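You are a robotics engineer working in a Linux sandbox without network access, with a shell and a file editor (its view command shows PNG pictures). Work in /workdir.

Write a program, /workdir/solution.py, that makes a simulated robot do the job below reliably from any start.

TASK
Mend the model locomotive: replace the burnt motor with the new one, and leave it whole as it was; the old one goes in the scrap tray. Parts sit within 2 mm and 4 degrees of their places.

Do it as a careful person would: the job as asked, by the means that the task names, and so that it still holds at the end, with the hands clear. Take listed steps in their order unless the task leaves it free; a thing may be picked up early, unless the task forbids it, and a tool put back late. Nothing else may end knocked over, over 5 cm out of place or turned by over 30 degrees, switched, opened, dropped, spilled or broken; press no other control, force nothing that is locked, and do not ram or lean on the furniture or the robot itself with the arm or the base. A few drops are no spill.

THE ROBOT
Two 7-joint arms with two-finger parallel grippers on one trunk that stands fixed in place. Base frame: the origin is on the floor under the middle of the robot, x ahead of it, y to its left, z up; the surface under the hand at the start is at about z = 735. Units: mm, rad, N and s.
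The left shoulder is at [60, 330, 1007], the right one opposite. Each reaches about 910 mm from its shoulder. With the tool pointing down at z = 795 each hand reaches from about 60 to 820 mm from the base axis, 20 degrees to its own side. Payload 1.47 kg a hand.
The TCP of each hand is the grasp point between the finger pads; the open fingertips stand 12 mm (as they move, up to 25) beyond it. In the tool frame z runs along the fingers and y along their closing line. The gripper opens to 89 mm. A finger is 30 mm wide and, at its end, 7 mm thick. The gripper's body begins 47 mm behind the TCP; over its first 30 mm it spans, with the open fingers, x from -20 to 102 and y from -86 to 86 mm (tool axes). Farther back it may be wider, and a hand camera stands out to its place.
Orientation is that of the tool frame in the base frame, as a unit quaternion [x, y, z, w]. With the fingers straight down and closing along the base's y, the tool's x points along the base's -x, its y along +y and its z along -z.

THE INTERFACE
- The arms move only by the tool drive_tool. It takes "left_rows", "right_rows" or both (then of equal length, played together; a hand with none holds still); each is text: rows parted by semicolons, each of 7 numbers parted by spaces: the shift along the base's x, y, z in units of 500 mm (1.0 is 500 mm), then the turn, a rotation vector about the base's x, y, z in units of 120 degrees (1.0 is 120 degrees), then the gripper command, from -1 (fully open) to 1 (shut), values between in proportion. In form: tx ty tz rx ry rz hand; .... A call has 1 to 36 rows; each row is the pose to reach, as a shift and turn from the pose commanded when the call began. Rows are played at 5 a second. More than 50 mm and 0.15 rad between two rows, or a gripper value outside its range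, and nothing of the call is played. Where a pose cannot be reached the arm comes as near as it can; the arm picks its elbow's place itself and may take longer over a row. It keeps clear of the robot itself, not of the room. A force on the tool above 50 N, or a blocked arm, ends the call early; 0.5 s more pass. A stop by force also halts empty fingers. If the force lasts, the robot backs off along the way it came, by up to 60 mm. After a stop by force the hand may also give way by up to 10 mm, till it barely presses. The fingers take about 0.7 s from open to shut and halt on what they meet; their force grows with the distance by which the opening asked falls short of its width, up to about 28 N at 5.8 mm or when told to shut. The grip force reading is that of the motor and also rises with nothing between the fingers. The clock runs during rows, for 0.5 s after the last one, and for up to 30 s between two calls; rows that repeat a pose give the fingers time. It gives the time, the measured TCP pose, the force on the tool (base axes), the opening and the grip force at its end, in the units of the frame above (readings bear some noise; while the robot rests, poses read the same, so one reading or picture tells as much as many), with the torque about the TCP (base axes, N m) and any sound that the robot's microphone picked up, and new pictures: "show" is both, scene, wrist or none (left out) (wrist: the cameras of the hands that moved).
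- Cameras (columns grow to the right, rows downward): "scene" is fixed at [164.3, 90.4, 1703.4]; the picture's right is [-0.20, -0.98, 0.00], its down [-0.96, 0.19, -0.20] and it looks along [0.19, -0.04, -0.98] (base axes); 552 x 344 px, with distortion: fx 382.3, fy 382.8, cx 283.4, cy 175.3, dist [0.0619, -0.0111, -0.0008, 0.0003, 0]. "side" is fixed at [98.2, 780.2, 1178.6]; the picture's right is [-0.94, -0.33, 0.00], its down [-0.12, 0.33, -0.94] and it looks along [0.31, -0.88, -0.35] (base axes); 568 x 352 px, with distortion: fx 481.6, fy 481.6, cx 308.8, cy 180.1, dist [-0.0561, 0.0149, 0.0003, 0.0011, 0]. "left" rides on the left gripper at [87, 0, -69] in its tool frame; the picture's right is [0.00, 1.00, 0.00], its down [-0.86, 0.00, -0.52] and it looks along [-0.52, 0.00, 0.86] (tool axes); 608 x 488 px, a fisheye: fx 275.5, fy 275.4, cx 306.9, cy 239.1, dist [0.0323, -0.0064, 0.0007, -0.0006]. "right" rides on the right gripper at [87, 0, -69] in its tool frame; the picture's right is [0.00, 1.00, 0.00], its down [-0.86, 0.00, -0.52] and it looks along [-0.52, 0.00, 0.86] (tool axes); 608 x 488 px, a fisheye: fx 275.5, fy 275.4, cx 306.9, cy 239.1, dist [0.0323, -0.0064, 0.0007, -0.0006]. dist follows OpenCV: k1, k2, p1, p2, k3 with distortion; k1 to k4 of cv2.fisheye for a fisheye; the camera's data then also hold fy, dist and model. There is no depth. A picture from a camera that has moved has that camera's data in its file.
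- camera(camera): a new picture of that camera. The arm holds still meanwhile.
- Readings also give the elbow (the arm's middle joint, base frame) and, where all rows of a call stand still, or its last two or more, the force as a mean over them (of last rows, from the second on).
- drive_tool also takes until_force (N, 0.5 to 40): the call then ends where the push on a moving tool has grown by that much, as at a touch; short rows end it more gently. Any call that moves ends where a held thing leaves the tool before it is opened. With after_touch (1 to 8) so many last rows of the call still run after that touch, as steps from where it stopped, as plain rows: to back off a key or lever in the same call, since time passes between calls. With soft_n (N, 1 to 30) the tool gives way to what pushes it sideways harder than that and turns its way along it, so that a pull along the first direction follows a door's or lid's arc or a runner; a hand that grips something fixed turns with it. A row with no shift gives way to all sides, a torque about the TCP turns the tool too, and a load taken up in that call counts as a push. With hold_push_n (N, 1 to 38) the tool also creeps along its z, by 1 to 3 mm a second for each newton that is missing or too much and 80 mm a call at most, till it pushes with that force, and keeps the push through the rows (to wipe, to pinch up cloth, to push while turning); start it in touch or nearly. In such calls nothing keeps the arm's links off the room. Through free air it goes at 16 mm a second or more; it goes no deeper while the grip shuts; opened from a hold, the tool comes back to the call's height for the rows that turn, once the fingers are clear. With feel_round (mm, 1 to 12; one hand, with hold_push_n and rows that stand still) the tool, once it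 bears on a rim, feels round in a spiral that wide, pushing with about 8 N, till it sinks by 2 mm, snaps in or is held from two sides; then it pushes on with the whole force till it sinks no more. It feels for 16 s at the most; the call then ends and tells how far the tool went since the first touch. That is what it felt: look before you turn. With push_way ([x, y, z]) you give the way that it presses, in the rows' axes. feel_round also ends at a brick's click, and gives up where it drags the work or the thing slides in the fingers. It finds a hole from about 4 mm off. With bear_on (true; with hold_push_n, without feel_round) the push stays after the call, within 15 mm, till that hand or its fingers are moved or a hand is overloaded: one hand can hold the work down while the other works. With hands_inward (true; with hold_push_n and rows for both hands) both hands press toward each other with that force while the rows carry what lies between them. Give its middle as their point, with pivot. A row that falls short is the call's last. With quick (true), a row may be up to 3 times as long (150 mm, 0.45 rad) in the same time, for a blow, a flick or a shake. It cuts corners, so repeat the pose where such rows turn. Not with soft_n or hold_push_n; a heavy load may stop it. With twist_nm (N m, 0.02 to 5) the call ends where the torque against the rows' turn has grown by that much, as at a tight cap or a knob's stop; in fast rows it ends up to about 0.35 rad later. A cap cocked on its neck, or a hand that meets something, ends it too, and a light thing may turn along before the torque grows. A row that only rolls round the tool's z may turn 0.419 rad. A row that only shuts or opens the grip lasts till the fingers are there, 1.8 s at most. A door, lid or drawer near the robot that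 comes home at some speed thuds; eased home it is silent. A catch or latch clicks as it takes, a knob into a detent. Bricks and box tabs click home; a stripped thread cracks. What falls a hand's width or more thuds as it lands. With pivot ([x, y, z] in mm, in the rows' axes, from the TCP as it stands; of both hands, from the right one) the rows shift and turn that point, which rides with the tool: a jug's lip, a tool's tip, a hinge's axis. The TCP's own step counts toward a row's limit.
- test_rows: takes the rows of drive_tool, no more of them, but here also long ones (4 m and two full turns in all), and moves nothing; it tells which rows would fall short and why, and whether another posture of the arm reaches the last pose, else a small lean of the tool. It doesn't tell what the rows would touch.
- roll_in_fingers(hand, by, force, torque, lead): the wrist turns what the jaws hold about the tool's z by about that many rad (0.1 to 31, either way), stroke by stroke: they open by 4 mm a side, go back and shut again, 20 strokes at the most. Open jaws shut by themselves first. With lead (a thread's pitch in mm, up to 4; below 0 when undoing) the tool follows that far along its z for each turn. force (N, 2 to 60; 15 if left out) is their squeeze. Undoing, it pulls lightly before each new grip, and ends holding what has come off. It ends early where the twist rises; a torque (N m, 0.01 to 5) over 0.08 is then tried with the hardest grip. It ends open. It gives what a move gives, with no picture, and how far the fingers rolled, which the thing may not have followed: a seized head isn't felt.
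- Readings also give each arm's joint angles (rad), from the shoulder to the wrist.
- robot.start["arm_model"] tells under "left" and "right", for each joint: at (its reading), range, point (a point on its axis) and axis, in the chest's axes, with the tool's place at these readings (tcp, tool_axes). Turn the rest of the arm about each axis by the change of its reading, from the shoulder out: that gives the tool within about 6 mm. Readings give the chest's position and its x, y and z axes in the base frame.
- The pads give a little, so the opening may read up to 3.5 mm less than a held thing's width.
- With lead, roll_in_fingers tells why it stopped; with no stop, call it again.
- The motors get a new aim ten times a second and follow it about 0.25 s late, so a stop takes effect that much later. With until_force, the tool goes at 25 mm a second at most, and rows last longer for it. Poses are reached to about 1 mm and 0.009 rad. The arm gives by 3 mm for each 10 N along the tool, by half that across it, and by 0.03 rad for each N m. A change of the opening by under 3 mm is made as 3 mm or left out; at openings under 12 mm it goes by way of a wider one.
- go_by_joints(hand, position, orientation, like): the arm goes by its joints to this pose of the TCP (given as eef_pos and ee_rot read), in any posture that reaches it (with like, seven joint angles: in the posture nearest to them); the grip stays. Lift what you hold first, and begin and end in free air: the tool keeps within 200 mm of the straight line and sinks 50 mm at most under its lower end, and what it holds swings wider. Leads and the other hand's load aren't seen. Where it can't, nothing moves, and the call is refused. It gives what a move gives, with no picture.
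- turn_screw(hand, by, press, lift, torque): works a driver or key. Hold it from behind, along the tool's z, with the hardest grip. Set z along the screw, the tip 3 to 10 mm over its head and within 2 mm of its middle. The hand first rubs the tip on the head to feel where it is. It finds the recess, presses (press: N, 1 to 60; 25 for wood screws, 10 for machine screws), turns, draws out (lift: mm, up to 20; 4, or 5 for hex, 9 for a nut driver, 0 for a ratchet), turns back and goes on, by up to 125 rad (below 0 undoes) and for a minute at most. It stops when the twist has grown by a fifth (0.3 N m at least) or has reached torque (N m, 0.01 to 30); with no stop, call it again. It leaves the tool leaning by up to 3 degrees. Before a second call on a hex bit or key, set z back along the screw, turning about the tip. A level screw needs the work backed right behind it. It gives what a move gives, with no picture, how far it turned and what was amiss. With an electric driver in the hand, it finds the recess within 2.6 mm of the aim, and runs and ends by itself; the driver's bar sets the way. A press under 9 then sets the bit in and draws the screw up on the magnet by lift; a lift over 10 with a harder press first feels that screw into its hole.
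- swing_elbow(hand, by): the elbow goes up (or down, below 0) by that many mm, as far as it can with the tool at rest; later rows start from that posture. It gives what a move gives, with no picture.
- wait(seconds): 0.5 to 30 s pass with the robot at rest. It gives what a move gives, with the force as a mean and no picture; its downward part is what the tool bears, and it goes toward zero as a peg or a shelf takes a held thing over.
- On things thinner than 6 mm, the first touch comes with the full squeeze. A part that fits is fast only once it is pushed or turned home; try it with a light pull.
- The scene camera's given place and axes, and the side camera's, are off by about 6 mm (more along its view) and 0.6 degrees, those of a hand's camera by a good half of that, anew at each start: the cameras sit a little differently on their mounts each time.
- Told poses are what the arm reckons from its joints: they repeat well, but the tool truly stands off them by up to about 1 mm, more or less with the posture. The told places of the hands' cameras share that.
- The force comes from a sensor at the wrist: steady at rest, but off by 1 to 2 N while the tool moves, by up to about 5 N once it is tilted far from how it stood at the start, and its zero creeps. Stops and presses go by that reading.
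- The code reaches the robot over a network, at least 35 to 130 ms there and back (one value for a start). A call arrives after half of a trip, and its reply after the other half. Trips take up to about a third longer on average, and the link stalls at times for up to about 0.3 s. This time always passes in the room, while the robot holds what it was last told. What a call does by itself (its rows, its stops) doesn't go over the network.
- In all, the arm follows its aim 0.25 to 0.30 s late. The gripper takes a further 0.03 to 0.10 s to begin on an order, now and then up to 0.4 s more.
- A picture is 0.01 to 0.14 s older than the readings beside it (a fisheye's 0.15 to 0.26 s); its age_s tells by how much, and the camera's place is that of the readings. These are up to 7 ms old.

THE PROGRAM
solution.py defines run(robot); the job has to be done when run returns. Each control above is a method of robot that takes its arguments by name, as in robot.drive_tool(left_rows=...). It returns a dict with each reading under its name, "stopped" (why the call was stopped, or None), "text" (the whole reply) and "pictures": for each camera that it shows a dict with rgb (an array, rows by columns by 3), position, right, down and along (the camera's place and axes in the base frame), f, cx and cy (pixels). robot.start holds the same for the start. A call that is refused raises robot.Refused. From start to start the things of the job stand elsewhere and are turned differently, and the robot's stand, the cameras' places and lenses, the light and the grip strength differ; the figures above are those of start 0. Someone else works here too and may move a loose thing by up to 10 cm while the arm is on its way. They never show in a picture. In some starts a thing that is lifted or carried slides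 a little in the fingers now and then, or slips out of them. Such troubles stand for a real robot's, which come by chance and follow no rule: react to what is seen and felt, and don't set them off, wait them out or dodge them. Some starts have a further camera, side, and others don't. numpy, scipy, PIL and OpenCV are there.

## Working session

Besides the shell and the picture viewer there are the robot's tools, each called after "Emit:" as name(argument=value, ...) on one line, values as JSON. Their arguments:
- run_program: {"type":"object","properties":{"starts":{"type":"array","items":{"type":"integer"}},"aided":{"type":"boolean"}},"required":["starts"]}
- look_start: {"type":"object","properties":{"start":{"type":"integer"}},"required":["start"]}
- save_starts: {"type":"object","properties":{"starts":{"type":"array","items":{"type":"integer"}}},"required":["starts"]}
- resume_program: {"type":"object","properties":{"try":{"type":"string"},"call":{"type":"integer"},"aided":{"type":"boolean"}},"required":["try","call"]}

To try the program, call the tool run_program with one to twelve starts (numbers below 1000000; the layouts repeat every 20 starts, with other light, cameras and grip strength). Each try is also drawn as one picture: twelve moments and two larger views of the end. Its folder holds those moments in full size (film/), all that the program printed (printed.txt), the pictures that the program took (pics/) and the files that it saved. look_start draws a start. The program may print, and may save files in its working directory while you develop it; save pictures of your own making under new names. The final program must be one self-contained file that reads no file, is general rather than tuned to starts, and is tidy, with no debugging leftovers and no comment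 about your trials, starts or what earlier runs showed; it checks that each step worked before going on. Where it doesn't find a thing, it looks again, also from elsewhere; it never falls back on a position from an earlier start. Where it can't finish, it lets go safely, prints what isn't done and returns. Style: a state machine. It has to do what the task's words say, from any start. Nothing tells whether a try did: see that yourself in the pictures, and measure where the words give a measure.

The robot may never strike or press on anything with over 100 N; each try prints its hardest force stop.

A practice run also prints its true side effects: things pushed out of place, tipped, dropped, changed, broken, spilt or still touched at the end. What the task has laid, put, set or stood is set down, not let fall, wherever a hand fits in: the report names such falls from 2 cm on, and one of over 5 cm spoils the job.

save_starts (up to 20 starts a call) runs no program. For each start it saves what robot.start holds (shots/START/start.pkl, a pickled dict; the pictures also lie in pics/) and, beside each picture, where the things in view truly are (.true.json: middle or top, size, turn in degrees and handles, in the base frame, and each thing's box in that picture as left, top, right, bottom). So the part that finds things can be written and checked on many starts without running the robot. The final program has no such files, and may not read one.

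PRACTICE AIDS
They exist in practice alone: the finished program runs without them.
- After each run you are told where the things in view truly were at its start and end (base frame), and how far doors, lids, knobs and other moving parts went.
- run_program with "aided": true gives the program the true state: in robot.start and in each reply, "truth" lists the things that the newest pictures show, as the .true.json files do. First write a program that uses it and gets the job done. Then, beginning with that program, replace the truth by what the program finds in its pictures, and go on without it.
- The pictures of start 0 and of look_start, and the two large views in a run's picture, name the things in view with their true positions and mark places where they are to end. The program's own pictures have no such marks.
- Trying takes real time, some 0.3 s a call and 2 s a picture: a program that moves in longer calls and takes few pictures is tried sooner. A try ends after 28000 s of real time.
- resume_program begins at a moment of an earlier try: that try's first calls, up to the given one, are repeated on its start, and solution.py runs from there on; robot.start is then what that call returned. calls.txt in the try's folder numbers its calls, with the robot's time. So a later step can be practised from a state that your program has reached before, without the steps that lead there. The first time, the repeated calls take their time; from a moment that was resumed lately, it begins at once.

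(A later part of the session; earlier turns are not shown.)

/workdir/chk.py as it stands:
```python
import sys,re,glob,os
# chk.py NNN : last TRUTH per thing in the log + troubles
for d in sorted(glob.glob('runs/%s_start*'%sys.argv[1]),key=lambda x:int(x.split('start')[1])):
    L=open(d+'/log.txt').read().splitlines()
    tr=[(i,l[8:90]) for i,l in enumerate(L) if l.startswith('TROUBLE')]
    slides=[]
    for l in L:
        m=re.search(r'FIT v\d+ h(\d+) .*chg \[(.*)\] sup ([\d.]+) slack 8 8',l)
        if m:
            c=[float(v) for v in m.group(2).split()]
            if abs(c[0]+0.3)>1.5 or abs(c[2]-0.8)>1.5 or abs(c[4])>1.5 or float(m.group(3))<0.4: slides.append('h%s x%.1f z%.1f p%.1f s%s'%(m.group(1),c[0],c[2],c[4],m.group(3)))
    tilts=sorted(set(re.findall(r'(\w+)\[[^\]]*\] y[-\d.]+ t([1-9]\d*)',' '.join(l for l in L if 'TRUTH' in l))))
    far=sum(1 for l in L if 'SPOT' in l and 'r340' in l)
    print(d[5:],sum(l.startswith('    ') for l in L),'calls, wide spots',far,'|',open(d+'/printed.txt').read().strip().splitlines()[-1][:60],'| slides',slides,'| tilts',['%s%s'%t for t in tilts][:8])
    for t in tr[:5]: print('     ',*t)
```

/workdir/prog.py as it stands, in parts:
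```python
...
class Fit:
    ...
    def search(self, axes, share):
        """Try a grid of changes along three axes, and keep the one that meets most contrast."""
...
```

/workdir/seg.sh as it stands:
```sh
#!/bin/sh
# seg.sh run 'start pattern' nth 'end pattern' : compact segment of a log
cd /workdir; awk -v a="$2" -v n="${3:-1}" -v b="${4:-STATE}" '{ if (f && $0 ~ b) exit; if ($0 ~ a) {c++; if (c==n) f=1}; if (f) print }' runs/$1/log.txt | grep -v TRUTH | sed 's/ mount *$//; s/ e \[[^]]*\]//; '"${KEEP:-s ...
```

Emit:
run_program(starts=[2,6,7,8,9,10,11,12,13,14,15,16], aided=true)

```text
start 2: the program ran to its end; ended at 575 s after 387 calls; force stops 0; side effects: none; picture: runs/024_start2/film.png
truly, at the start (base frame, mm): new motor middle [469.0, -49.0, 754.0], turned 96.0 degrees; locomotive shell middle [400.0, 15.0, 790.0], turned -90.0 degrees; scrap tray top [307.0, 53.0, 748.0], turned 93.0 degrees; locomotive chassis middle [400.0, 15.0, 770.0], turned -90.0 degrees; locomotive leaflet middle [617.0, 15.0, 877.0], turned -90.0 degrees; scrap tray middle [307.0, 53.0, 756.0], turned 93.0 degrees; cream project board middle [460.0, 15.0, 749.0], turned -90.0 degrees
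truly, at the end (base frame, mm): new motor middle [399.0, 15.0, 775.0], turned 90.0 degrees; locomotive shell middle [400.0, 15.0, 790.0], turned -90.0 degrees; burnt motor middle [308.0, 52.0, 758.0], turned -87.0 degrees; scrap tray top [307.0, 53.0, 748.0], turned 93.0 degrees; scrap tray middle [307.0, 53.0, 756.0], turned 93.0 degrees; locomotive chassis middle [400.0, 15.0, 770.0], turned -90.0 degrees; blue lead middle [490.0, 421.0, 737.0]; cream project board middle [460.0, 15.0, 749.0], turned -90.0 degrees; yellow lead middle [575.0, 421.0, 737.0]; blue plug middle [470.0, 575.0, 741.0], turned -180.0 degrees; locomotive leaflet middle [617.0, 15.0, 877.0], turned -90.0 degrees; blue plug middle [510.0, 575.0, 741.0], turned -180.0 degrees; yellow plug middle [555.0, 575.0, 741.0], turned -180.0 degrees; yellow plug middle [595.0, 575.0, 741.0], turned -180.0 degrees
pull_off: the left hand was stopped: stopped in row 3 (left hand): the held thing left the tool; the commanded pose is now the measured one
The locomotive is mended.

start 6: the program ran to its end; ended at 185 s after 112 calls; force stops 7, the hardest at 70 N; side effects: loco weight is still touched; picture: runs/024_start6/film.png
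truly, at the start (base frame, mm): new motor middle [437.0, -114.0, 754.0], turned 135.0 degrees; locomotive shell middle [450.0, 65.0, 790.0], turned -90.0 degrees; scrap tray top [358.0, 101.0, 748.0], turned -94.0 degrees; locomotive chassis middle [450.0, 65.0, 770.0], turned -90.0 degrees; blue lead middle [540.0, 471.0, 737.0]; yellow lead middle [625.0, 471.0, 737.0]; locomotive leaflet middle [667.0, 65.0, 877.0], turned -90.0 degrees; cream project board middle [510.0, 65.0, 749.0], turned -90.0 degrees; scrap tray middle [358.0, 101.0, 756.0], turned -94.0 degrees; blue plug middle [520.0, 624.0, 741.0], turned 180.0 degrees; blue plug middle [560.0, 624.0, 741.0], turned -180.0 degrees; yellow plug middle [605.0, 624.0, 741.0], turned -180.0 degrees; yellow plug middle [645.0, 624.0, 741.0], turned 180.0 degrees
truly, at the end (base frame, mm): new motor middle [435.0, -111.0, 754.0], turned 135.0 degrees; bridge weight middle [415.0, 201.0, 818.0], turned -118.0 degrees; decoder board middle [511.0, -67.0, 753.0], turned -91.0 degrees; locomotive shell middle [354.0, -65.0, 765.0], turned -90.0 degrees; burnt motor middle [448.0, 69.0, 775.0], turned -89.0 degrees; scrap tray top [355.0, 104.0, 748.0], turned -94.0 degrees; locomotive chassis middle [448.0, 69.0, 770.0], turned -89.0 degrees; scrap tray middle [355.0, 104.0, 756.0], turned -94.0 degrees; cream project board middle [507.0, 68.0, 749.0], turned -90.0 degrees; locomotive leaflet middle [664.0, 68.0, 877.0], turned -90.0 degrees; blue lead middle [540.0, 471.0, 737.0]; yellow lead middle [625.0, 471.0, 737.0]; blue plug middle [520.0, 624.0, 741.0], turned 180.0 degrees; blue plug middle [560.0, 624.0, 741.0], turned -180.0 degrees
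pull_off: the left hand was stopped: stopped in row 3 (left hand): the held thing left the tool; the commanded pose is now the measured one
carry: the right hand was stopped: stopped in row 6 (left hand): the force on the tool passed its limit at 52 N (the readings are from after the stop) (hand on the other arm); the commanded pose is now the measured one
carry: the right hand was stopped: stopped in row 5 (right hand): the force on the tool passed its limit at 60 N (the readings are from after the stop) (hand on the other arm); the commanded pose is now the measured one
carry: the right hand was stopped: stopped in row 5 (right hand): the force on the tool passed its limit at 62 N (the readings are from after the stop); the commanded pose is now the measured one
carry: the right hand was stopped: stopped in row 4 (right hand): the force on the tool passed its limit at 70 N (the readings are from after the stop); the commanded pose is now the measured one
carry: the right hand was stopped: stopped in row 4 (right hand): the force on the tool passed its limit at 66 N (the readings are from after the stop); the commanded pose is now the measured one
carry: the right hand was stopped: stopped in row 3 (right hand): the force on the tool passed its limit at 62 N (the readings are from after the stop) (hand on the other arm); the commanded pose is now the measured one
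carry: the right hand was stopped: stopped in row 3 (right hand): the force on the tool passed its limit at 51 N (the readings are from after the stop) (hand on the other arm); the commanded pose is now the measured one
The hands may not be clear: the left hand cannot reach its pose
Not done: the new motor is not in place; the weight is not in place; the decoder is not in place; the shell is not in place; the burnt motor is not in the scrap tray

start 7: the program ran to its end; ended at 11 s after 7 calls; force stops 0; side effects: none; picture: runs/024_start7/film.png
truly, at the start (base frame, mm): new motor middle [395.0, -47.0, 754.0], turned 45.0 degrees; locomotive shell middle [450.0, 115.0, 790.0], turned -90.0 degrees; scrap tray top [335.0, 280.0, 748.0], turned -90.0 degrees; blue lead middle [540.0, 521.0, 737.0]; locomotive leaflet middle [667.0, 115.0, 877.0], turned -90.0 degrees; locomotive chassis middle [450.0, 115.0, 770.0], turned -90.0 degrees; scrap tray middle [335.0, 280.0, 756.0], turned -90.0 degrees; yellow lead middle [625.0, 521.0, 737.0]; cream project board middle [510.0, 115.0, 749.0], turned -90.0 degrees; blue plug middle [520.0, 675.0, 741.0], turned -180.0 degrees; blue plug middle [560.0, 675.0, 741.0], turned -180.0 degrees; yellow plug middle [605.0, 675.0, 741.0], turned -180.0 degrees; yellow plug middle [645.0, 675.0, 741.0], turned -180.0 degrees
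truly, at the end (base frame, mm): new motor middle [395.0, -47.0, 754.0], turned 45.0 degrees; locomotive shell middle [450.0, 115.0, 790.0], turned -90.0 degrees; scrap tray top [335.0, 280.0, 748.0], turned -90.0 degrees; blue lead middle [540.0, 521.0, 737.0]; scrap tray middle [335.0, 280.0, 756.0], turned -90.0 degrees; yellow lead middle [625.0, 521.0, 737.0]; locomotive leaflet middle [667.0, 115.0, 877.0], turned -90.0 degrees; blue plug middle [520.0, 675.0, 741.0], turned -180.0 degrees; locomotive chassis middle [450.0, 115.0, 770.0], turned -90.0 degrees; blue plug middle [560.0, 675.0, 741.0], turned -180.0 degrees; cream project board middle [510.0, 115.0, 749.0], turned -90.0 degrees; yellow plug middle [605.0, 675.0, 741.0], turned -180.0 degrees; yellow plug middle [645.0, 675.0, 741.0], turned -180.0 degrees
find_locomotive: the left hand cannot reach its pose
recover: the left hand cannot reach its pose
recover: the left hand cannot reach its pose
recover: the left hand cannot reach its pose
recover: the left hand cannot reach its pose
The hands may not be clear: the left hand cannot reach its pose
Not done: the new motor is not in place; the burnt motor is not in the scrap tray

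start 8: the program ran to its end; ended at 114 s after 69 calls; force stops 0; side effects: none; picture: runs/024_start8/film.png
truly, at the start (base frame, mm): new motor middle [475.0, -118.0, 754.0], turned -59.0 degrees; locomotive shell middle [400.0, -85.0, 790.0], turned -90.0 degrees; scrap tray top [285.0, 80.0, 748.0], turned -90.0 degrees; scrap tray middle [285.0, 80.0, 756.0], turned -90.0 degrees; locomotive chassis middle [400.0, -85.0, 770.0], turned -90.0 degrees; blue lead middle [490.0, 321.0, 737.0]; locomotive leaflet middle [617.0, -85.0, 877.0], turned -90.0 degrees; cream project board middle [460.0, -85.0, 749.0], turned -90.0 degrees; yellow lead middle [575.0, 321.0, 737.0]
truly, at the end (base frame, mm): new motor middle [469.0, -120.0, 754.0], turned -59.0 degrees; bridge weight middle [394.0, -87.0, 780.0], turned -90.0 degrees; decoder board middle [394.0, -87.0, 792.0], turned -90.0 degrees; locomotive shell middle [312.0, -98.0, 765.0], turned -90.0 degrees; burnt motor middle [394.0, -87.0, 775.0], turned -90.0 degrees; scrap tray top [277.0, 77.0, 748.0], turned -90.0 degrees; locomotive chassis middle [394.0, -87.0, 770.0], turned -90.0 degrees; blue lead middle [490.0, 321.0, 737.0]; cream project board middle [453.0, -87.0, 749.0], turned -90.0 degrees; scrap tray middle [277.0, 77.0, 756.0], turned -90.0 degrees; yellow lead middle [575.0, 321.0, 737.0]; locomotive leaflet middle [610.0, -86.0, 877.0], turned -90.0 degrees; blue plug middle [470.0, 475.0, 741.0], turned -180.0 degrees; blue plug middle [510.0, 475.0, 741.0], turned -180.0 degrees; yellow plug middle [555.0, 475.0, 741.0], turned -180.0 degrees; yellow plug middle [595.0, 475.0, 741.0], turned -180.0 degrees
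pull_off: the left hand was stopped: stopped in row 3 (left hand): the held thing left the tool; the commanded pose is now the measured one
carry: the right hand was stopped: stopped in row 4 (left hand): the held thing left the tool; the commanded pose is now the measured one
carry: the right hand cannot reach its pose
carry: the right hand cannot reach its pose
carry: the right hand cannot reach its pose
Not done: the new motor is not in place; the shell is not in place; the burnt motor is not in the scrap tray

start 9: the program ran to its end; ended at 570 s after 385 calls; force stops 0; side effects: none; picture: runs/024_start9/film.png
truly, at the start (base frame, mm): new motor middle [431.0, -14.0, 754.0], turned 41.0 degrees; locomotive shell middle [500.0, -35.0, 790.0], turned -90.0 degrees; scrap tray top [385.0, 130.0, 748.0], turned -90.0 degrees; scrap tray middle [385.0, 130.0, 756.0], turned -90.0 degrees; locomotive chassis middle [500.0, -35.0, 770.0], turned -90.0 degrees; cream project board middle [560.0, -35.0, 749.0], turned -90.0 degrees; locomotive leaflet middle [717.0, -35.0, 877.0], turned -90.0 degrees; blue lead middle [590.0, 371.0, 737.0]; yellow lead middle [675.0, 371.0, 737.0]
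truly, at the end (base frame, mm): new motor middle [503.0, -35.0, 775.0], turned -90.0 degrees; locomotive shell middle [503.0, -35.0, 790.0], turned -90.0 degrees; burnt motor middle [387.0, 129.0, 758.0], turned -90.0 degrees; scrap tray top [387.0, 129.0, 748.0], turned -90.0 degrees; scrap tray middle [387.0, 129.0, 756.0], turned -90.0 degrees; blue lead middle [590.0, 371.0, 737.0]; locomotive chassis middle [503.0, -35.0, 770.0], turned -90.0 degrees; yellow lead middle [675.0, 371.0, 737.0]; cream project board middle [562.0, -36.0, 749.0], turned -90.0 degrees; blue plug middle [570.0, 525.0, 741.0], turned -180.0 degrees; blue plug middle [610.0, 525.0, 741.0], turned -180.0 degrees; yellow plug middle [655.0, 525.0, 741.0], turned -180.0 degrees; yellow plug middle [695.0, 525.0, 741.0], turned -180.0 degrees; locomotive leaflet middle [719.0, -36.0, 877.0], turned -90.0 degrees
pull_off: the left hand was stopped: stopped in row 3 (left hand): the held thing left the tool; the commanded pose is now the measured one
carry: the right hand was stopped: stopped in row 2 (left hand): the held thing left the tool; the commanded pose is now the measured one
carry: the right hand was stopped: stopped in row 4 (left hand): the held thing left the tool; the commanded pose is now the measured one
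pull_off: the decoder did not come off
The locomotive is mended.

start 10: the program ran to its end; ended at 115 s after 71 calls; force stops 0; side effects: none; picture: runs/024_start10/film.png
truly, at the start (base frame, mm): new motor middle [418.0, -178.0, 754.0], turned -132.0 degrees; locomotive shell middle [500.0, 15.0, 790.0], turned -90.0 degrees; scrap tray top [385.0, 180.0, 748.0], turned -90.0 degrees; scrap tray middle [385.0, 180.0, 756.0], turned -90.0 degrees; locomotive chassis middle [500.0, 15.0, 770.0], turned -90.0 degrees; cream project board middle [560.0, 15.0, 749.0], turned -90.0 degrees; locomotive leaflet middle [717.0, 15.0, 877.0], turned -90.0 degrees; blue lead middle [590.0, 421.0, 737.0]
truly, at the end (base frame, mm): new motor middle [416.0, -179.0, 754.0], turned -132.0 degrees; bridge weight middle [497.0, 15.0, 780.0], turned -90.0 degrees; decoder board middle [497.0, 15.0, 793.0], turned -90.0 degrees; locomotive shell middle [408.0, 32.0, 778.0], turned -91.0 degrees; burnt motor middle [497.0, 15.0, 775.0], turned -90.0 degrees; scrap tray top [382.0, 180.0, 748.0], turned -90.0 degrees; locomotive chassis middle [497.0, 15.0, 770.0], turned -90.0 degrees; blue lead middle [590.0, 421.0, 737.0]; cream project board middle [557.0, 15.0, 749.0], turned -90.0 degrees; scrap tray middle [382.0, 180.0, 756.0], turned -90.0 degrees; yellow lead middle [675.0, 421.0, 737.0]; locomotive leaflet middle [714.0, 15.0, 877.0], turned -90.0 degrees; blue plug middle [570.0, 575.0, 741.0], turned -180.0 degrees; blue plug middle [610.0, 575.0, 741.0], turned -180.0 degrees; yellow plug middle [655.0, 575.0, 741.0], turned -180.0 degrees; yellow plug middle [695.0, 575.0, 741.0], turned -180.0 degrees
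pull_off: the left hand was stopped: stopped in row 3 (left hand): the held thing left the tool; the commanded pose is now the measured one
carry: the right hand was stopped: stopped in row 2 (left hand): the held thing left the tool; the commanded pose is now the measured one
carry: the right hand was stopped: stopped in row 3 (left hand): the held thing left the tool; the commanded pose is now the measured one
carry: the right hand cannot reach its pose
set_down: the right hand was stopped: stopped in row 2 (left hand): the held thing left the tool; the commanded pose is now the measured one
set_down: something lies where the shell is to go
set_down: something lies where the shell is to go
Not done: the new motor is not in place; the shell is not in place; the burnt motor is not in the scrap tray

start 11: the program ran to its end; ended at 448 s after 294 calls; force stops 0; side effects: none; picture: runs/024_start11/film.png
truly, at the start (base frame, mm): new motor middle [274.0, -115.0, 754.0], turned -126.0 degrees; locomotive shell middle [400.0, -35.0, 790.0], turned -90.0 degrees; scrap tray top [285.0, 130.0, 748.0], turned -90.0 degrees; locomotive leaflet middle [617.0, -35.0, 877.0], turned -90.0 degrees; locomotive chassis middle [400.0, -35.0, 770.0], turned -90.0 degrees; cream project board middle [460.0, -35.0, 749.0], turned -90.0 degrees; scrap tray middle [285.0, 130.0, 756.0], turned -90.0 degrees; blue lead middle [490.0, 371.0, 737.0]; yellow lead middle [575.0, 371.0, 737.0]
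truly, at the end (base frame, mm): new motor middle [398.0, -34.0, 776.0], turned 91.0 degrees; bridge weight middle [324.0, -35.0, 755.0], turned -89.0 degrees; decoder board middle [340.0, -193.0, 753.0], turned -90.0 degrees; locomotive shell middle [468.0, -184.0, 765.0], turned -90.0 degrees; burnt motor middle [286.0, 129.0, 758.0], turned -90.0 degrees; scrap tray top [285.0, 130.0, 748.0], turned -90.0 degrees; blue lead middle [490.0, 371.0, 737.0]; locomotive chassis middle [399.0, -34.0, 772.0], turned -88.0 degrees; scrap tray middle [285.0, 130.0, 756.0], turned -90.0 degrees; cream project board middle [460.0, -35.0, 749.0], turned -90.0 degrees; locomotive leaflet middle [617.0, -35.0, 877.0], turned -90.0 degrees; yellow lead middle [575.0, 371.0, 737.0]; blue plug middle [470.0, 525.0, 741.0], turned -180.0 degrees; blue plug middle [510.0, 525.0, 741.0], turned -180.0 degrees; yellow plug middle [555.0, 525.0, 741.0], turned -180.0 degrees; yellow plug middle [595.0, 525.0, 741.0], turned -180.0 degrees
pull_off: the left hand was stopped: stopped in row 3 (left hand): the held thing left the tool; the commanded pose is now the measured one
carry: the right hand was stopped: stopped in row 2 (left hand): the held thing left the tool; the commanded pose is now the measured one
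press: the new motor stands 2.0 mm too high
locate: the new motor is not in its seat
locate: the new motor is not in its seat
locate: the new motor is not in its seat
locate: the new motor is not in its seat
Not done: the new motor is not in place; the weight is not in place; the decoder is not in place; the shell is not in place

start 12: the program ran to its end; ended at 116 s after 74 calls; force stops 0; side effects: none; picture: runs/024_start12/film.png
truly, at the start (base frame, mm): new motor middle [490.0, -204.0, 754.0], turned 179.0 degrees; locomotive shell middle [500.0, -35.0, 790.0], turned -90.0 degrees; scrap tray top [385.0, 130.0, 748.0], turned -90.0 degrees; locomotive chassis middle [500.0, -35.0, 770.0], turned -90.0 degrees; scrap tray middle [385.0, 130.0, 756.0], turned -90.0 degrees; cream project board middle [560.0, -35.0, 749.0], turned -90.0 degrees; locomotive leaflet middle [717.0, -35.0, 877.0], turned -90.0 degrees
truly, at the end (base frame, mm): new motor middle [489.0, -204.0, 754.0], turned 179.0 degrees; bridge weight middle [498.0, -35.0, 780.0], turned -90.0 degrees; decoder board middle [497.0, -35.0, 792.0], turned -90.0 degrees; locomotive shell middle [409.0, -12.0, 778.0], turned -89.0 degrees; burnt motor middle [497.0, -35.0, 775.0], turned -90.0 degrees; scrap tray top [383.0, 130.0, 748.0], turned -90.0 degrees; locomotive chassis middle [497.0, -35.0, 770.0], turned -90.0 degrees; blue lead middle [590.0, 371.0, 737.0]; cream project board middle [558.0, -35.0, 749.0], turned -90.0 degrees; scrap tray middle [383.0, 130.0, 756.0], turned -90.0 degrees; yellow lead middle [675.0, 371.0, 737.0]; locomotive leaflet middle [715.0, -35.0, 877.0], turned -90.0 degrees; blue plug middle [570.0, 525.0, 741.0],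 turned -180.0 degrees; blue plug middle [610.0, 525.0, 741.0], turned -180.0 degrees; yellow plug middle [655.0, 525.0, 741.0], turned -180.0 degrees; yellow plug middle [695.0, 525.0, 741.0], turned -180.0 degrees
pull_off: the left hand was stopped: stopped in row 3 (left hand): the held thing left the tool; the commanded pose is now the measured one
carry: the right hand was stopped: stopped in row 2 (left hand): the held thing left the tool; the commanded pose is now the measured one
carry: the right hand was stopped: stopped in row 3 (left hand): the held thing left the tool; the commanded pose is now the measured one
carry: the right hand cannot reach its pose
set_down: something lies where the shell is to go
set_down: something lies where the shell is to go
set_down: something lies where the shell is to go
Not done: the new motor is not in place; the shell is not in place; the burnt motor is not in the scrap tray

start 13: the program ran to its end; ended at 370 s after 221 calls; force stops 0; side effects: none; picture: runs/024_start13/film.png
truly, at the start (base frame, mm): new motor middle [297.0, -74.0, 754.0], turned -34.0 degrees; locomotive shell middle [450.0, 65.0, 790.0], turned -90.0 degrees; scrap tray top [335.0, 230.0, 748.0], turned -90.0 degrees; blue lead middle [540.0, 471.0, 737.0]; scrap tray middle [335.0, 230.0, 756.0], turned -90.0 degrees; yellow lead middle [625.0, 471.0, 737.0]; locomotive chassis middle [450.0, 65.0, 770.0], turned -90.0 degrees; cream project board middle [510.0, 65.0, 749.0], turned -90.0 degrees; locomotive leaflet middle [667.0, 65.0, 877.0], turned -90.0 degrees; blue plug middle [520.0, 625.0, 741.0], turned -180.0 degrees; blue plug middle [560.0, 625.0, 741.0], turned -180.0 degrees; yellow plug middle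 [605.0, 625.0, 741.0], turned -180.0 degrees; yellow plug middle [645.0, 625.0, 741.0], turned -180.0 degrees
truly, at the end (base frame, mm): new motor middle [297.0, -74.0, 754.0], turned -34.0 degrees; bridge weight middle [389.0, -79.0, 755.0], turned -91.0 degrees; decoder board middle [521.0, -14.0, 753.0], turned -91.0 degrees; locomotive shell middle [362.0, 67.0, 765.0], turned -90.0 degrees; burnt motor middle [450.0, 64.0, 779.0], turned -90.0 degrees; scrap tray top [335.0, 230.0, 748.0], turned -90.0 degrees; locomotive chassis middle [451.0, 64.0, 770.0], turned -90.0 degrees; cream project board middle [510.0, 65.0, 749.0], turned -90.0 degrees; blue lead middle [540.0, 471.0, 737.0]; locomotive leaflet middle [667.0, 65.0, 877.0], turned -90.0 degrees; scrap tray middle [335.0, 230.0, 756.0], turned -90.0 degrees; yellow lead middle [625.0, 471.0, 737.0]; blue plug middle [520.0, 625.0, 741.0], turned -180.0 degrees; blue plug middle [560.0, 625.0, 741.0], turned -180.0 degrees; yellow plug middle [605.0, 625.0, 741.0], turned -180.0 degrees; yellow plug middle [645.0, 625.0, 741.0], turned -180.0 degrees
pull_off: the right hand was stopped: stopped in row 2 (left hand): the held thing left the tool; the commanded pose is now the measured one
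pull_off: the right hand was stopped: stopped in row 3 (left hand): the held thing left the tool; the commanded pose is now the measured one
pull_off: the right hand was stopped: stopped in row 2 (left hand): the held thing left the tool; the commanded pose is now the measured one
pull_off: the right hand was stopped: stopped in row 3 (left hand): the held thing left the tool; the commanded pose is now the measured one
pull_off: the right hand was stopped: stopped in row 3 (left hand): the held thing left the tool; the commanded pose is now the measured one
recover: the right hand was stopped: stopped in row 1 (left hand): the held thing left the tool; the commanded pose is now the measured one
Not done: the new motor is not in place; the weight is not in place; the decoder is not in place; the shell is not in place; the burnt motor is not in the scrap tray

start 14: the program ran to its end; ended at 422 s after 292 calls; force stops 0; side effects: none; picture: runs/024_start14/film.png
truly, at the start (base frame, mm): new motor middle [361.0, -114.0, 754.0], turned -156.0 degrees; locomotive shell middle [400.0, 65.0, 790.0], turned -90.0 degrees; scrap tray top [283.0, 77.0, 748.0], turned -97.0 degrees; locomotive chassis middle [400.0, 65.0, 770.0], turned -90.0 degrees; locomotive leaflet middle [617.0, 65.0, 877.0], turned -90.0 degrees; cream project board middle [460.0, 65.0, 749.0], turned -90.0 degrees; scrap tray middle [283.0, 77.0, 756.0], turned -97.0 degrees; blue lead middle [490.0, 471.0, 737.0]
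truly, at the end (base frame, mm): new motor middle [399.0, 64.0, 775.0], turned 90.0 degrees; bridge weight middle [316.0, 210.0, 755.0], turned -90.0 degrees; decoder board middle [280.0, -77.0, 753.0], turned -90.0 degrees; locomotive shell middle [467.0, -85.0, 765.0], turned -91.0 degrees; burnt motor middle [283.0, 77.0, 758.0], turned -97.0 degrees; scrap tray top [284.0, 77.0, 748.0], turned -97.0 degrees; locomotive chassis middle [400.0, 64.0, 771.0], turned -90.0 degrees; cream project board middle [460.0, 65.0, 749.0], turned -90.0 degrees; blue lead middle [490.0, 471.0, 737.0]; scrap tray middle [284.0, 77.0, 756.0], turned -97.0 degrees; locomotive leaflet middle [617.0, 65.0, 877.0], turned -90.0 degrees; yellow lead middle [575.0, 471.0, 737.0]; blue plug middle [470.0, 625.0, 741.0], turned -180.0 degrees; blue plug middle [510.0, 625.0, 741.0], turned -180.0 degrees; yellow plug middle [555.0, 625.0, 741.0], turned -180.0 degrees; yellow plug middle [595.0, 625.0, 741.0], turned -180.0 degrees
pull_off: the left hand was stopped: stopped in row 3 (left hand): the held thing left the tool; the commanded pose is now the measured one
carry: the right hand was stopped: stopped in row 2 (left hand): the held thing left the tool; the commanded pose is now the measured one
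press: the new motor stands 1.2 mm too high
grip: the fingers met something beside the new motor
grip: the fingers met something beside the new motor
grip: the fingers met something beside the new motor
grip: the fingers met something beside the new motor
Not done: the new motor is not in place; the weight is not in place; the decoder is not in place; the shell is not in place

start 15: the program ran to its end; ended at 318 s after 189 calls; force stops 0; side effects: none; picture: runs/024_start15/film.png
truly, at the start (base frame, mm): new motor middle [440.0, -199.0, 754.0], turned 141.0 degrees; locomotive shell middle [500.0, -35.0, 790.0], turned -90.0 degrees; scrap tray top [385.0, 130.0, 748.0], turned -90.0 degrees; scrap tray middle [385.0, 130.0, 756.0], turned -90.0 degrees; locomotive chassis middle [500.0, -35.0, 770.0], turned -90.0 degrees; cream project board middle [560.0, -35.0, 749.0], turned -90.0 degrees; blue lead middle [590.0, 371.0, 737.0]; locomotive leaflet middle [717.0, -35.0, 877.0], turned -90.0 degrees; yellow lead middle [675.0, 371.0, 737.0]
truly, at the end (base frame, mm): new motor middle [441.0, -199.0, 754.0], turned 141.0 degrees; bridge weight middle [341.0, -82.0, 755.0], turned -90.0 degrees; decoder board middle [565.0, -168.0, 753.0], turned -90.0 degrees; locomotive shell middle [412.0, -32.0, 765.0], turned -90.0 degrees; burnt motor middle [341.0, 23.0, 754.0], turned -90.0 degrees; scrap tray top [386.0, 130.0, 748.0], turned -90.0 degrees; scrap tray middle [386.0, 130.0, 756.0], turned -90.0 degrees; blue lead middle [590.0, 371.0, 737.0]; locomotive chassis middle [500.0, -35.0, 770.0], turned -90.0 degrees; yellow lead middle [675.0, 371.0, 737.0]; cream project board middle [561.0, -35.0, 749.0], turned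 -90.0 degrees; blue plug middle [570.0, 525.0, 741.0], turned -180.0 degrees; blue plug middle [610.0, 525.0, 741.0], turned -180.0 degrees; yellow plug middle [655.0, 525.0, 741.0], turned -180.0 degrees; yellow plug middle [695.0, 525.0, 741.0], turned -180.0 degrees; locomotive leaflet middle [717.0, -35.0, 877.0], turned -90.0 degrees
measure_locomotive: the locomotive could not be measured
carry: the right hand cannot reach its pose
carry: the right hand cannot reach its pose
carry: the right hand cannot reach its pose
carry: the right hand cannot reach its pose
carry: the right hand cannot reach its pose
Not done: the new motor is not in place; the weight is not in place; the decoder is not in place; the shell is not in place; the burnt motor is not in the scrap tray

start 16: the program ran to its end; ended at 542 s after 373 calls; force stops 0; side effects: none; picture: runs/024_start16/film.png
truly, at the start (base frame, mm): new motor middle [504.0, -108.0, 754.0], turned -121.0 degrees; locomotive shell middle [450.0, -85.0, 790.0], turned -90.0 degrees; scrap tray top [349.0, -54.0, 748.0], turned 79.0 degrees; locomotive chassis middle [450.0, -85.0, 770.0], turned -90.0 degrees; scrap tray middle [349.0, -54.0, 756.0], turned 79.0 degrees; locomotive leaflet middle [667.0, -85.0, 877.0], turned -90.0 degrees; cream project board middle [510.0, -85.0, 749.0], turned -90.0 degrees; blue lead middle [540.0, 321.0, 737.0]; yellow lead middle [625.0, 321.0, 737.0]
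truly, at the end (base frame, mm): new motor middle [451.0, -84.0, 775.0], turned -92.0 degrees; locomotive shell middle [451.0, -84.0, 790.0], turned -90.0 degrees; burnt motor middle [349.0, -55.0, 758.0], turned -102.0 degrees; scrap tray top [350.0, -54.0, 748.0], turned 79.0 degrees; scrap tray middle [350.0, -54.0, 756.0], turned 79.0 degrees; locomotive chassis middle [451.0, -84.0, 770.0], turned -90.0 degrees; blue lead middle [540.0, 321.0, 737.0]; cream project board middle [511.0, -85.0, 749.0], turned -90.0 degrees; yellow lead middle [625.0, 321.0, 737.0]; blue plug middle [520.0, 475.0, 741.0], turned -180.0 degrees; locomotive leaflet middle [667.0, -85.0, 877.0], turned -90.0 degrees; blue plug middle [560.0, 475.0, 741.0], turned -180.0 degrees; yellow plug middle [605.0, 475.0, 741.0], turned -180.0 degrees; yellow plug middle [645.0, 475.0, 741.0], turned -180.0 degrees
pull_off: the left hand was stopped: stopped in row 3 (left hand): the held thing left the tool; the commanded pose is now the measured one
carry: the right hand was stopped: stopped in row 2 (left hand): the held thing left the tool; the commanded pose is now the measured one
The locomotive is mended.
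```

```bash
cd /workdir; python3 chk.py 024
```

```text
024_start2 387 calls, wide spots 3 | The locomotive is mended. | slides ['h20 x-0.9 z-1.0 p0.2 s0.50', 'h43 x1.0 z-4.4 p-0.0 s0.69'] | tilts ['bridge1', 'bridge3', 'burnt3', 'chassis10', 'chassis3', 'chassis5', 'decoder1', 'decoder3']
      77 pull_off the left hand was stopped: stopped in row 3 (left hand): the held thing l
024_start6 112 calls, wide spots 2 | Not done: the new motor is not in place; the weight is not i | slides [] | tilts []
      124 pull_off the left hand was stopped: stopped in row 3 (left hand): the held thing l
      160 carry the right hand was stopped: stopped in row 6 (left hand): the force on the t
      164 carry the right hand was stopped: stopped in row 5 (right hand): the force on the 
      168 carry the right hand was stopped: stopped in row 5 (right hand): the force on the 
      172 carry the right hand was stopped: stopped in row 4 (right hand): the force on the 
024_start7 7 calls, wide spots 0 | Not done: the new motor is not in place; the burnt motor is  | slides [] | tilts []
      5 find_locomotive the left hand cannot reach its pose
      8 recover the left hand cannot reach its pose
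      11 recover the left hand cannot reach its pose
      14 recover the left hand cannot reach its pose
      17 recover the left hand cannot reach its pose
024_start8 69 calls, wide spots 2 | Not done: the new motor is not in place; the shell is not in | slides ['h43 x13.0 z-0.6 p-1.3 s0.59'] | tilts ['bridge2', 'burnt2', 'chassis2', 'decoder2', 'shell1']
      76 pull_off the left hand was stopped: stopped in row 3 (left hand): the held thing l
      81 carry the right hand was stopped: stopped in row 4 (left hand): the held thing lef
      85 carry the right hand cannot reach its pose
      89 carry the right hand cannot reach its pose
      93 carry the right hand cannot reach its pose
024_start9 385 calls, wide spots 2 | The locomotive is mended. | slides ['h43 x4.1 z-5.9 p-4.4 s0.65'] | tilts ['bridge1', 'chassis3', 'decoder1', 'shell4']
      78 pull_off the left hand was stopped: stopped in row 3 (left hand): the held thing l
      82 carry the right hand was stopped: stopped in row 2 (left hand): the held thing lef
      86 carry the right hand was stopped: stopped in row 4 (left hand): the held thing lef
      144 pull_off the decoder did not come off
024_start10 71 calls, wide spots 2 | Not done: the new motor is not in place; the shell is not in | slides ['h43 x-1.6 z5.3 p-1.2 s0.13', 'h43 x-0.3 z4.2 p-1.7 s0.15'] | tilts ['shell25']
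      76 pull_off the left hand was stopped: stopped in row 3 (left hand): the held thing l
      80 carry the right hand was stopped: stopped in row 2 (left hand): the held thing lef
      85 carry the right hand was stopped: stopped in row 3 (left hand): the held thing lef
      89 carry the right hand cannot reach its pose
      95 set_down the right hand was stopped: stopped in row 2 (left hand): the held thing 
024_start11 294 calls, wide spots 2 | Not done: the new motor is not in place; the weight is not i | slides ['h20 x1.3 z0.3 p0.3 s0.89'] | tilts ['bridge1', 'chassis10', 'new1', 'new10', 'new2', 'shell1']
      76 pull_off the left hand was stopped: stopped in row 3 (left hand): the held thing l
      80 carry the right hand was stopped: stopped in row 2 (left hand): the held thing lef
      361 press the new motor stands 2.0 mm too high
      377 locate the new motor is not in its seat
      393 locate the new motor is not in its seat
024_start12 74 calls, wide spots 2 | Not done: the new motor is not in place; the shell is not in | slides ['h43 x-0.2 z0.6 p-1.9 s0.16', 'h43 x0.1 z0.6 p-2.1 s0.20', 'h43 x-1.0 z0.1 p-2.1 s0.19'] | tilts ['shell26']
      75 pull_off the left hand was stopped: stopped in row 3 (left hand): the held thing l
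      79 carry the right hand was stopped: stopped in row 2 (left hand): the held thing lef
      84 carry the right hand was stopped: stopped in row 3 (left hand): the held thing lef
      89 carry the right hand cannot reach its pose
      100 set_down something lies where the shell is to go
024_start13 221 calls, wide spots 2 | Not done: the new motor is not in place; the weight is not i | slides ['h23 x-0.1 z-2.7 p0.4 s0.87'] | tilts ['burnt11', 'burnt8', 'burnt9']
      122 pull_off the right hand was stopped: stopped in row 2 (left hand): the held thing 
      230 pull_off the right hand was stopped: stopped in row 3 (left hand): the held thing 
      257 pull_off the right hand was stopped: stopped in row 2 (left hand): the held thing 
      285 pull_off the right hand was stopped: stopped in row 3 (left hand): the held thing 
      313 pull_off the right hand was stopped: stopped in row 3 (left hand): the held thing 
024_start14 292 calls, wide spots 2 | Not done: the new motor is not in place; the weight is not i | slides ['h43 x6.7 z-1.8 p-4.6 s0.78'] | tilts ['bridge1', 'burnt1', 'chassis17', 'new17', 'new3', 'shell5']
      76 pull_off the left hand was stopped: stopped in row 3 (left hand): the held thing l
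      80 carry the right hand was stopped: stopped in row 2 (left hand): the held thing lef
      356 press the new motor stands 1.2 mm too high
      370 grip the fingers met something beside the new motor
      384 grip the fingers met something beside the new motor
024_start15 189 calls, wide spots 2 | Not done: the new motor is not in place; the weight is not i | slides ['h20 x-0.1 z0.8 p-0.1 s0.36'] | tilts []
      39 measure_locomotive the locomotive could not be measured
      265 carry the right hand cannot reach its pose
      269 carry the right hand cannot reach its pose
      273 carry the right hand cannot reach its pose
      277 carry the right hand cannot reach its pose
024_start16 373 calls, wide spots 3 | The locomotive is mended. | slides ['h20 x-0.0 z0.6 p0.0 s0.28'] | tilts ['chassis10', 'decoder1', 'new4']
      75 pull_off the left hand was stopped: stopped in row 3 (left hand): the held thing l
      79 carry the right hand was stopped: stopped in row 2 (left hand): the held thing lef
```

```bash
cd /workdir; ./seg.sh 024_start16 'STATE pull_off shell' 1 'STATE set_down' 150 | sed 's/stopped in row/ROW/' | awk 'NR<11 || NR>15'; echo; ./seg.sh 024_start13 'STATE pull_off decoder' 1 'STATE locate' 150 | sed 's/stopped in row/ROW/'; cut -c1-120 runs/024_start7/log.txt | head -5
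```

```text
STATE pull_off shell t=59.7
 32 l n7 [451. 59.5 818.4 90. 62. 0.] F [0.8 -0.6 0.2] w 44.8 
 33 l n10 [450.7 -25.7 799.4 89.4 62.1 -0.1] F [0.7 -0.7 -0.1] w 44.8 until_force
 34 l n3 [450.6 -25.5 799.4 89.4 62.1 -0.1] F [0.7 -0.7 -0.2] w 31.6 
 35 l n3 [450.6 -25.4 799.4 89.4 62.1 -0.1] F [0.7 -0.8 -0.1] w 31.6 
 36 l n3 [450.6 -25.5 799.4 89.4 62.1 -0.1] F [0.7 -0.7 -0.3] w 31.6 
 37 l n7 [451.1 -26.6 794.6 89.4 62.1 -0.1] F [0.8 -0.9 0.5] w 31.6 TOUCH
 38 l n10 [452.1 -26.6 793.4 89.3 63.4 0.2] F [-7.7 8.3 35.3] w 33.2 hold_push_n push_way
 39 r n3 [450.2 -85.8 807.2 -270.4 0.2 -0.5] F [3.4 -0.3 0.] w 36.4 
 40 r n3 [450.2 -85.9 807.2 -270.4 0.2 -0.5] F [4.1 0. -2.1] w 36.4 
 46 r n3 [450.8 -85.4 815.4 -270.6 0.2 -0.5] F [3.4 -1. -0.9] w 36.0 heard: pop
 47 l n3 [452.5 -27.7 793.5 88.8 63.3 -0.3] F [-2.6 2.6 25.4] w 32.8 
 48 l n3 [451.6 -26.6 793.7 88.8 63.3 -0.8] F [1.3 -0.7 1.5] w 32.0 ROW 3 (left hand): the held thing left the tool; the commanded pose is 
TROUBLE pull_off the left hand was stopped: ROW 3 (left hand): the held thing left the tool; the commanded pose is now the measured one
STATE recover shell t=87.5
STATE carry shell t=87.5
 49 r n2 [450. -85.3 845.1 -270.2 0.1 -0.4] F [0.1 0.1 -0.8] w 36.0 ROW 2 (left hand): the held thing left the tool; the commanded pose is 
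TROUBLE carry the right hand was stopped: ROW 2 (left hand): the held thing left the tool; the commanded pose is now the measured one
STATE recover shell t=88.7
STATE carry shell t=88.7
 50 r n7 [515.9 -243.3 845.8 -270.2 0.2 0.2] F [-0.2 0.7 -0.4] w 36.4 
 51 r n4 [516.2 -243.8 794.1 -270.3 0.1 -0.2] F [-0.2 0.4 0.1] w 36.4 

STATE pull_off decoder t=125.0
 74 l n7 [448.9 208.7 818.2 90.3 62.1 0.7] F [0.8 1.8 -0.3] w 43.9 
 75 l n10 [450.3 122.2 799. 89.2 62. -0.7] F [0.9 1.6 -0.5] w 43.9 until_force
 76 l n3 [450.3 122.2 799.1 89.2 62. -0.7] F [0.8 1.6 -0.6] w 31.2 
 77 l n3 [450.3 122.2 799.1 89.2 62. -0.7] F [1. 1.6 -0.5] w 31.2 
 78 l n3 [450.3 122.2 799.1 89.2 62. -0.7] F [0.9 1.5 -0.6] w 31.2 
 79 l n7 [450.3 122.3 794.1 89.4 61.9 -0.6] F [0.4 1.5 0.3] w 31.2 TOUCH
 80 l n10 [451.6 120.3 792.5 89.7 63.2 0.5] F [-0.7 4.5 33.4] w 34.8 hold_push_n push_way
 81 r n3 [449.7 64. 819.1 -270.3 -0.4 0.1] F [0. 0.7 -0.1] w 18.9 ROW 2 (left hand): the held thing left the tool; the commanded pose is no
TROUBLE pull_off the right hand was stopped: ROW 2 (left hand): the held thing left the tool; the commanded pose is now the measured one
STATE recover decoder t=141.7
 82 r n3 [450.2 63.7 819.2 -270.4 -0.3 0.] F [-0.2 0.4 -0.4] w 30.0 
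 83 l n2 [453.2 122.2 798.6 89.2 63.4 0.] F [1. 1.5 -0.3] w 43.9 
 84 l n5 [448.9 208.9 823.8 89.8 62. -0.3] F [0.5 2.1 -0.3] w 43.9 
 85 l n6 [450.8 378.7 924.4 90.1 61.9 -0.1] F [1. 1.3 -0.3] w 43.9 
 86 r n3 [449.3 63.8 854.2 -270.4 -0.3 0.] F [-0.2 0.4 -0.2] w 30.0 
STATE find_locomotive None t=0.0 mount 
    1 r n4 [ 490.7  -63.9 1038.     0.     0.     0. ] e [0. 0. 0. 0. 0. 0.] F [0. 0. 0.] T [0.01, 0.01, 0.01] w 88.8 L0
  TRUTH new[395, -47, 754] y45.0 t0 shell[450, 115, 790] y-90.0 t0 chassis[450, 115, 770] y-90.0 t0 tray[335, 280, 756] 
  SPOT v1 h43 r320 [449.5 117.5 769.  -90. ] 0.76
    2 l n21 [456.3 425.3 942.8  73.   50.4   0. ] e [-20.   -6.8   2.6 -10.9 -10.2  15.2] F [ 0.1 -0.1 -0.1] T [-0.01, -
```

```bash
cd /workdir; ./seg.sh 024_start14 'STATE lay_in new' 1 'STATE recover' 110 | awk 'NR<42'
```

```text
STATE lay_in new motor t=266.1
 167 r n4 [401.9 63.8 809.6 -270.1 -0.1 0.1] F [-0.1 0.1 -1.] w 15.9 show
 FIT v23 h20 [401.9 63.6 777.1 89.9 -0.4 0.1] chg [0.1 -0. 0.2 -0. -0.6 -0.] sup 0.91 slack 8 8
 168 r n2 [401.8 63.7 809.5 -270.1 -0.6 -0.5] F [-0.1 0.4 -0.8] w 15.9 
 169 r n3 [401. 64. 806.3 -270.1 -0.1 0.1] F [0. 0.3 -1.1] w 15.9 until_force
 170 r n3 [401.9 64.1 804.9 -270.1 -0.1 0.1] F [0. 0.2 -1.1] w 15.9 
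 171 r n3 [401.7 64.2 803.6 -270.5 -0.2 0.1] F [0.1 1. -1.2] w 15.9 
 172 r n3 [401.7 64.2 803.4 -270.5 -0.1 0.1] F [0.1 0.7 -0.7] w 15.9 
 173 r n3 [401.8 64.1 802. -270.6 -0.1 0.1] F [0.1 0.5 -0.9] w 15.9 
 174 r n3 [401.8 64.1 802. -270.6 -0.1 0.1] F [0.1 0.5 -0.9] w 15.9 
 175 r n3 [401.9 64. 800.9 -270.6 -0.1 0.1] F [-0.1 0.4 -1.] w 15.9 
 176 r n3 [401.5 64.1 800.4 -270.5 -0.1 -0.1] F [1.8 0.3 0.5] w 15.9 
 177 r n3 [401.6 64.1 800.4 -270.5 -0.1 0.1] F [0.7 0.5 -0.1] w 15.9 
 178 r n3 [401.5 64.2 800.6 -270.5 -0.1 0.1] F [-0.5 0.5 0.2] w 27.3 
 179 r n3 [401. 64.4 828.5 -270.5 -0.1 0.1] F [0.1 0.2 -0.5] w 27.3 
STATE press new motor t=282.3
 180 r n1 [401.6 76. 826.4 -270. -0.1 0.1] F [-0.1 0.3 -0.4] w 88.8 
 181 r n4 [401.6 75.9 826.4 -270. -0.1 0.1] F [-0.1 0.3 -0.3] w 88.8 show
 FIT v24 h20 [401.2 65.5 765. 90. -0. -0.] chg [1.6 0.4 0.3 0.2 -0. -0.] sup 0.62 slack 5 1.5
 FIT v24 h19 [403.3 63.8 768.7 91. 0. -0.] chg [-0.1 -1.7 -0. 1.1 0. -0.] sup 0.49 slack 5 0.4
 182 r n6 [401.6 63.9 823.6 -270. -0.1 0.1] F [0. 0.1 -0.5] w 0.0 
 183 r n3 [402. 63.2 815.3 -270.5 -0.1 -0.4] F [0. 0.3 -0.5] w 0.0 
 184 r n15 [402.2 63.8 812. -270.5 -0. -0.3] F [0. 0.4 0.3] w 0.0 TOUCH
 185 r n3 [402.3 63.8 812. -270.5 -0. -0.3] F [-0.4 0.1 2.2] w 0.0 
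 186 r n3 [402.3 63.8 812. -270.5 -0. -0.3] F [-0.3 0.2 2.2] w 0.0 
 187 r n3 [402.2 63.8 812. -270.5 -0. -0.5] F [0.6 -0.1 3.5] w 0.0 
 188 r n3 [402.5 63.9 811.9 -270.5 -0. -0.3] F [-1.4 -0.5 5.9] w 0.0 
 189 r n3 [402.5 63.9 811.8 -270.5 -0. -0.5] F [-0.9 -1.1 7.5] w 0.0 
 190 r n3 [402.5 63.9 811.8 -270.5 -0.1 -0.6] F [-0.8 0.3 8.6] w 0.0 
 191 r n3 [402.5 64. 811.8 -270.5 -0. -0.6] F [-0.8 0.6 9.3] w 0.0 
 192 r n3 [402.5 64.2 811.7 -270.5 -0. -0.6] F [-2.6 -0.6 12.8] w 0.0 
 193 r n3 [402.5 64.2 811.7 -270.5 -0. -0.6] F [-1.4 -0.8 14.1] w 0.0 
 194 r n3 [402.4 64.1 811.7 -270.5 -0.2 -0.8] F [-1.6 0.2 15.5] w 0.0 
 195 r n3 [402.4 64.2 811.7 -270.5 -0.2 -0.8] F [-2.4 0. 17.4] w 0.0 
 196 r n3 [402.4 64.2 811.7 -270.5 -0.1 -0.9] F [-1.4 -0.3 18.7] w 0.0 
 197 r n3 [402.4 64.2 811.6 -270.5 -0.1 -0.9] F [-2.1 -0.7 20.6] w 0.0 
 198 r n3 [402.4 64.2 811.6 -270.5 -0.1 -0.9] F [-2.8 -1.2 22.6] w 0.0 
 199 r n3 [402.3 64.2 811.6 -270.5 -0. -0.8] F [-0.7 0.4 23.1] w 0.0 
 200 r n3 [402.2 64.2 811.5 -270.5 -0. -0.8] F [-1.7 -0.2 25.2] w 0.0 
 201 r n3 [402.3 64.3 811.5 -270.6 -0. -0.8] F [-2.4 -0.8 27.] w 0.0 
 202 r n3 [402.1 64.3 811.5 -270.6 -0. -1.] F [-1.5 -0.9 28.5] w 0.0 
```

```bash
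cd /workdir; cat > tr.py <<'EOF'
import sys,re
# tr.py run thing... : truth of things whenever it changes, with the state
st='';last=None
for i,l in enumerate(open('runs/%s/log.txt'%sys.argv[1])):
    if l.startswith('STATE'): st=' '.join(l.split()[1:3])
    if 'TRUTH' in l:
        cur=[m.group(0).replace(', ',',').replace('.0','') for k in sys.argv[2:] for m in [re.search(k+r'\[[^\]]*\] y[-\d.]+ t\d+',l)] if m]
        if cur and cur!=last: print(' ',i,st,*cur); last=cur
EOF
for s in 14 11 16 2; do echo start $s; python3 tr.py 024_start$s chassis | head -9; done
```

```text
start 14
  2 find_locomotive None chassis[400,65,770] y-90 t0
  88 set_down shell chassis[401,64,770] y-90 t0
  221 carry burnt chassis[402,64,771] y-89 t17
  363 locate new chassis[400,64,771] y-90 t17
start 11
  2 find_locomotive None chassis[400,-35,770] y-90 t0
  87 set_down shell chassis[399,-36,770] y-90 t0
  223 carry burnt chassis[400,-36,772] y-88 t10
  279 press new chassis[399,-34,772] y-88 t10
start 16
  2 find_locomotive None chassis[450,-85,770] y-90 t0
  86 set_down shell chassis[451,-85,770] y-90 t0
  220 carry burnt chassis[449,-85,772] y-88 t10
  285 press new chassis[451,-84,770] y-90 t0
  315 locate weight chassis[450,-84,770] y-90 t0
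  360 press weight chassis[451,-84,770] y-90 t0
start 2
  2 find_locomotive None chassis[400,15,770] y-90 t0
  85 set_down shell chassis[397,16,771] y-90 t5
  94 set_down shell chassis[398,16,770] y-90 t3
  132 set_down decoder chassis[399,16,770] y-90 t0
  218 carry burnt chassis[398,16,772] y-88 t10
  275 press new chassis[399,15,772] y-89 t10
  325 locate weight chassis[400,14,770] y-90 t0
  381 press weight chassis[400,15,770] y-89 t0
  425 press decoder chassis[400,15,770] y-90 t0
```

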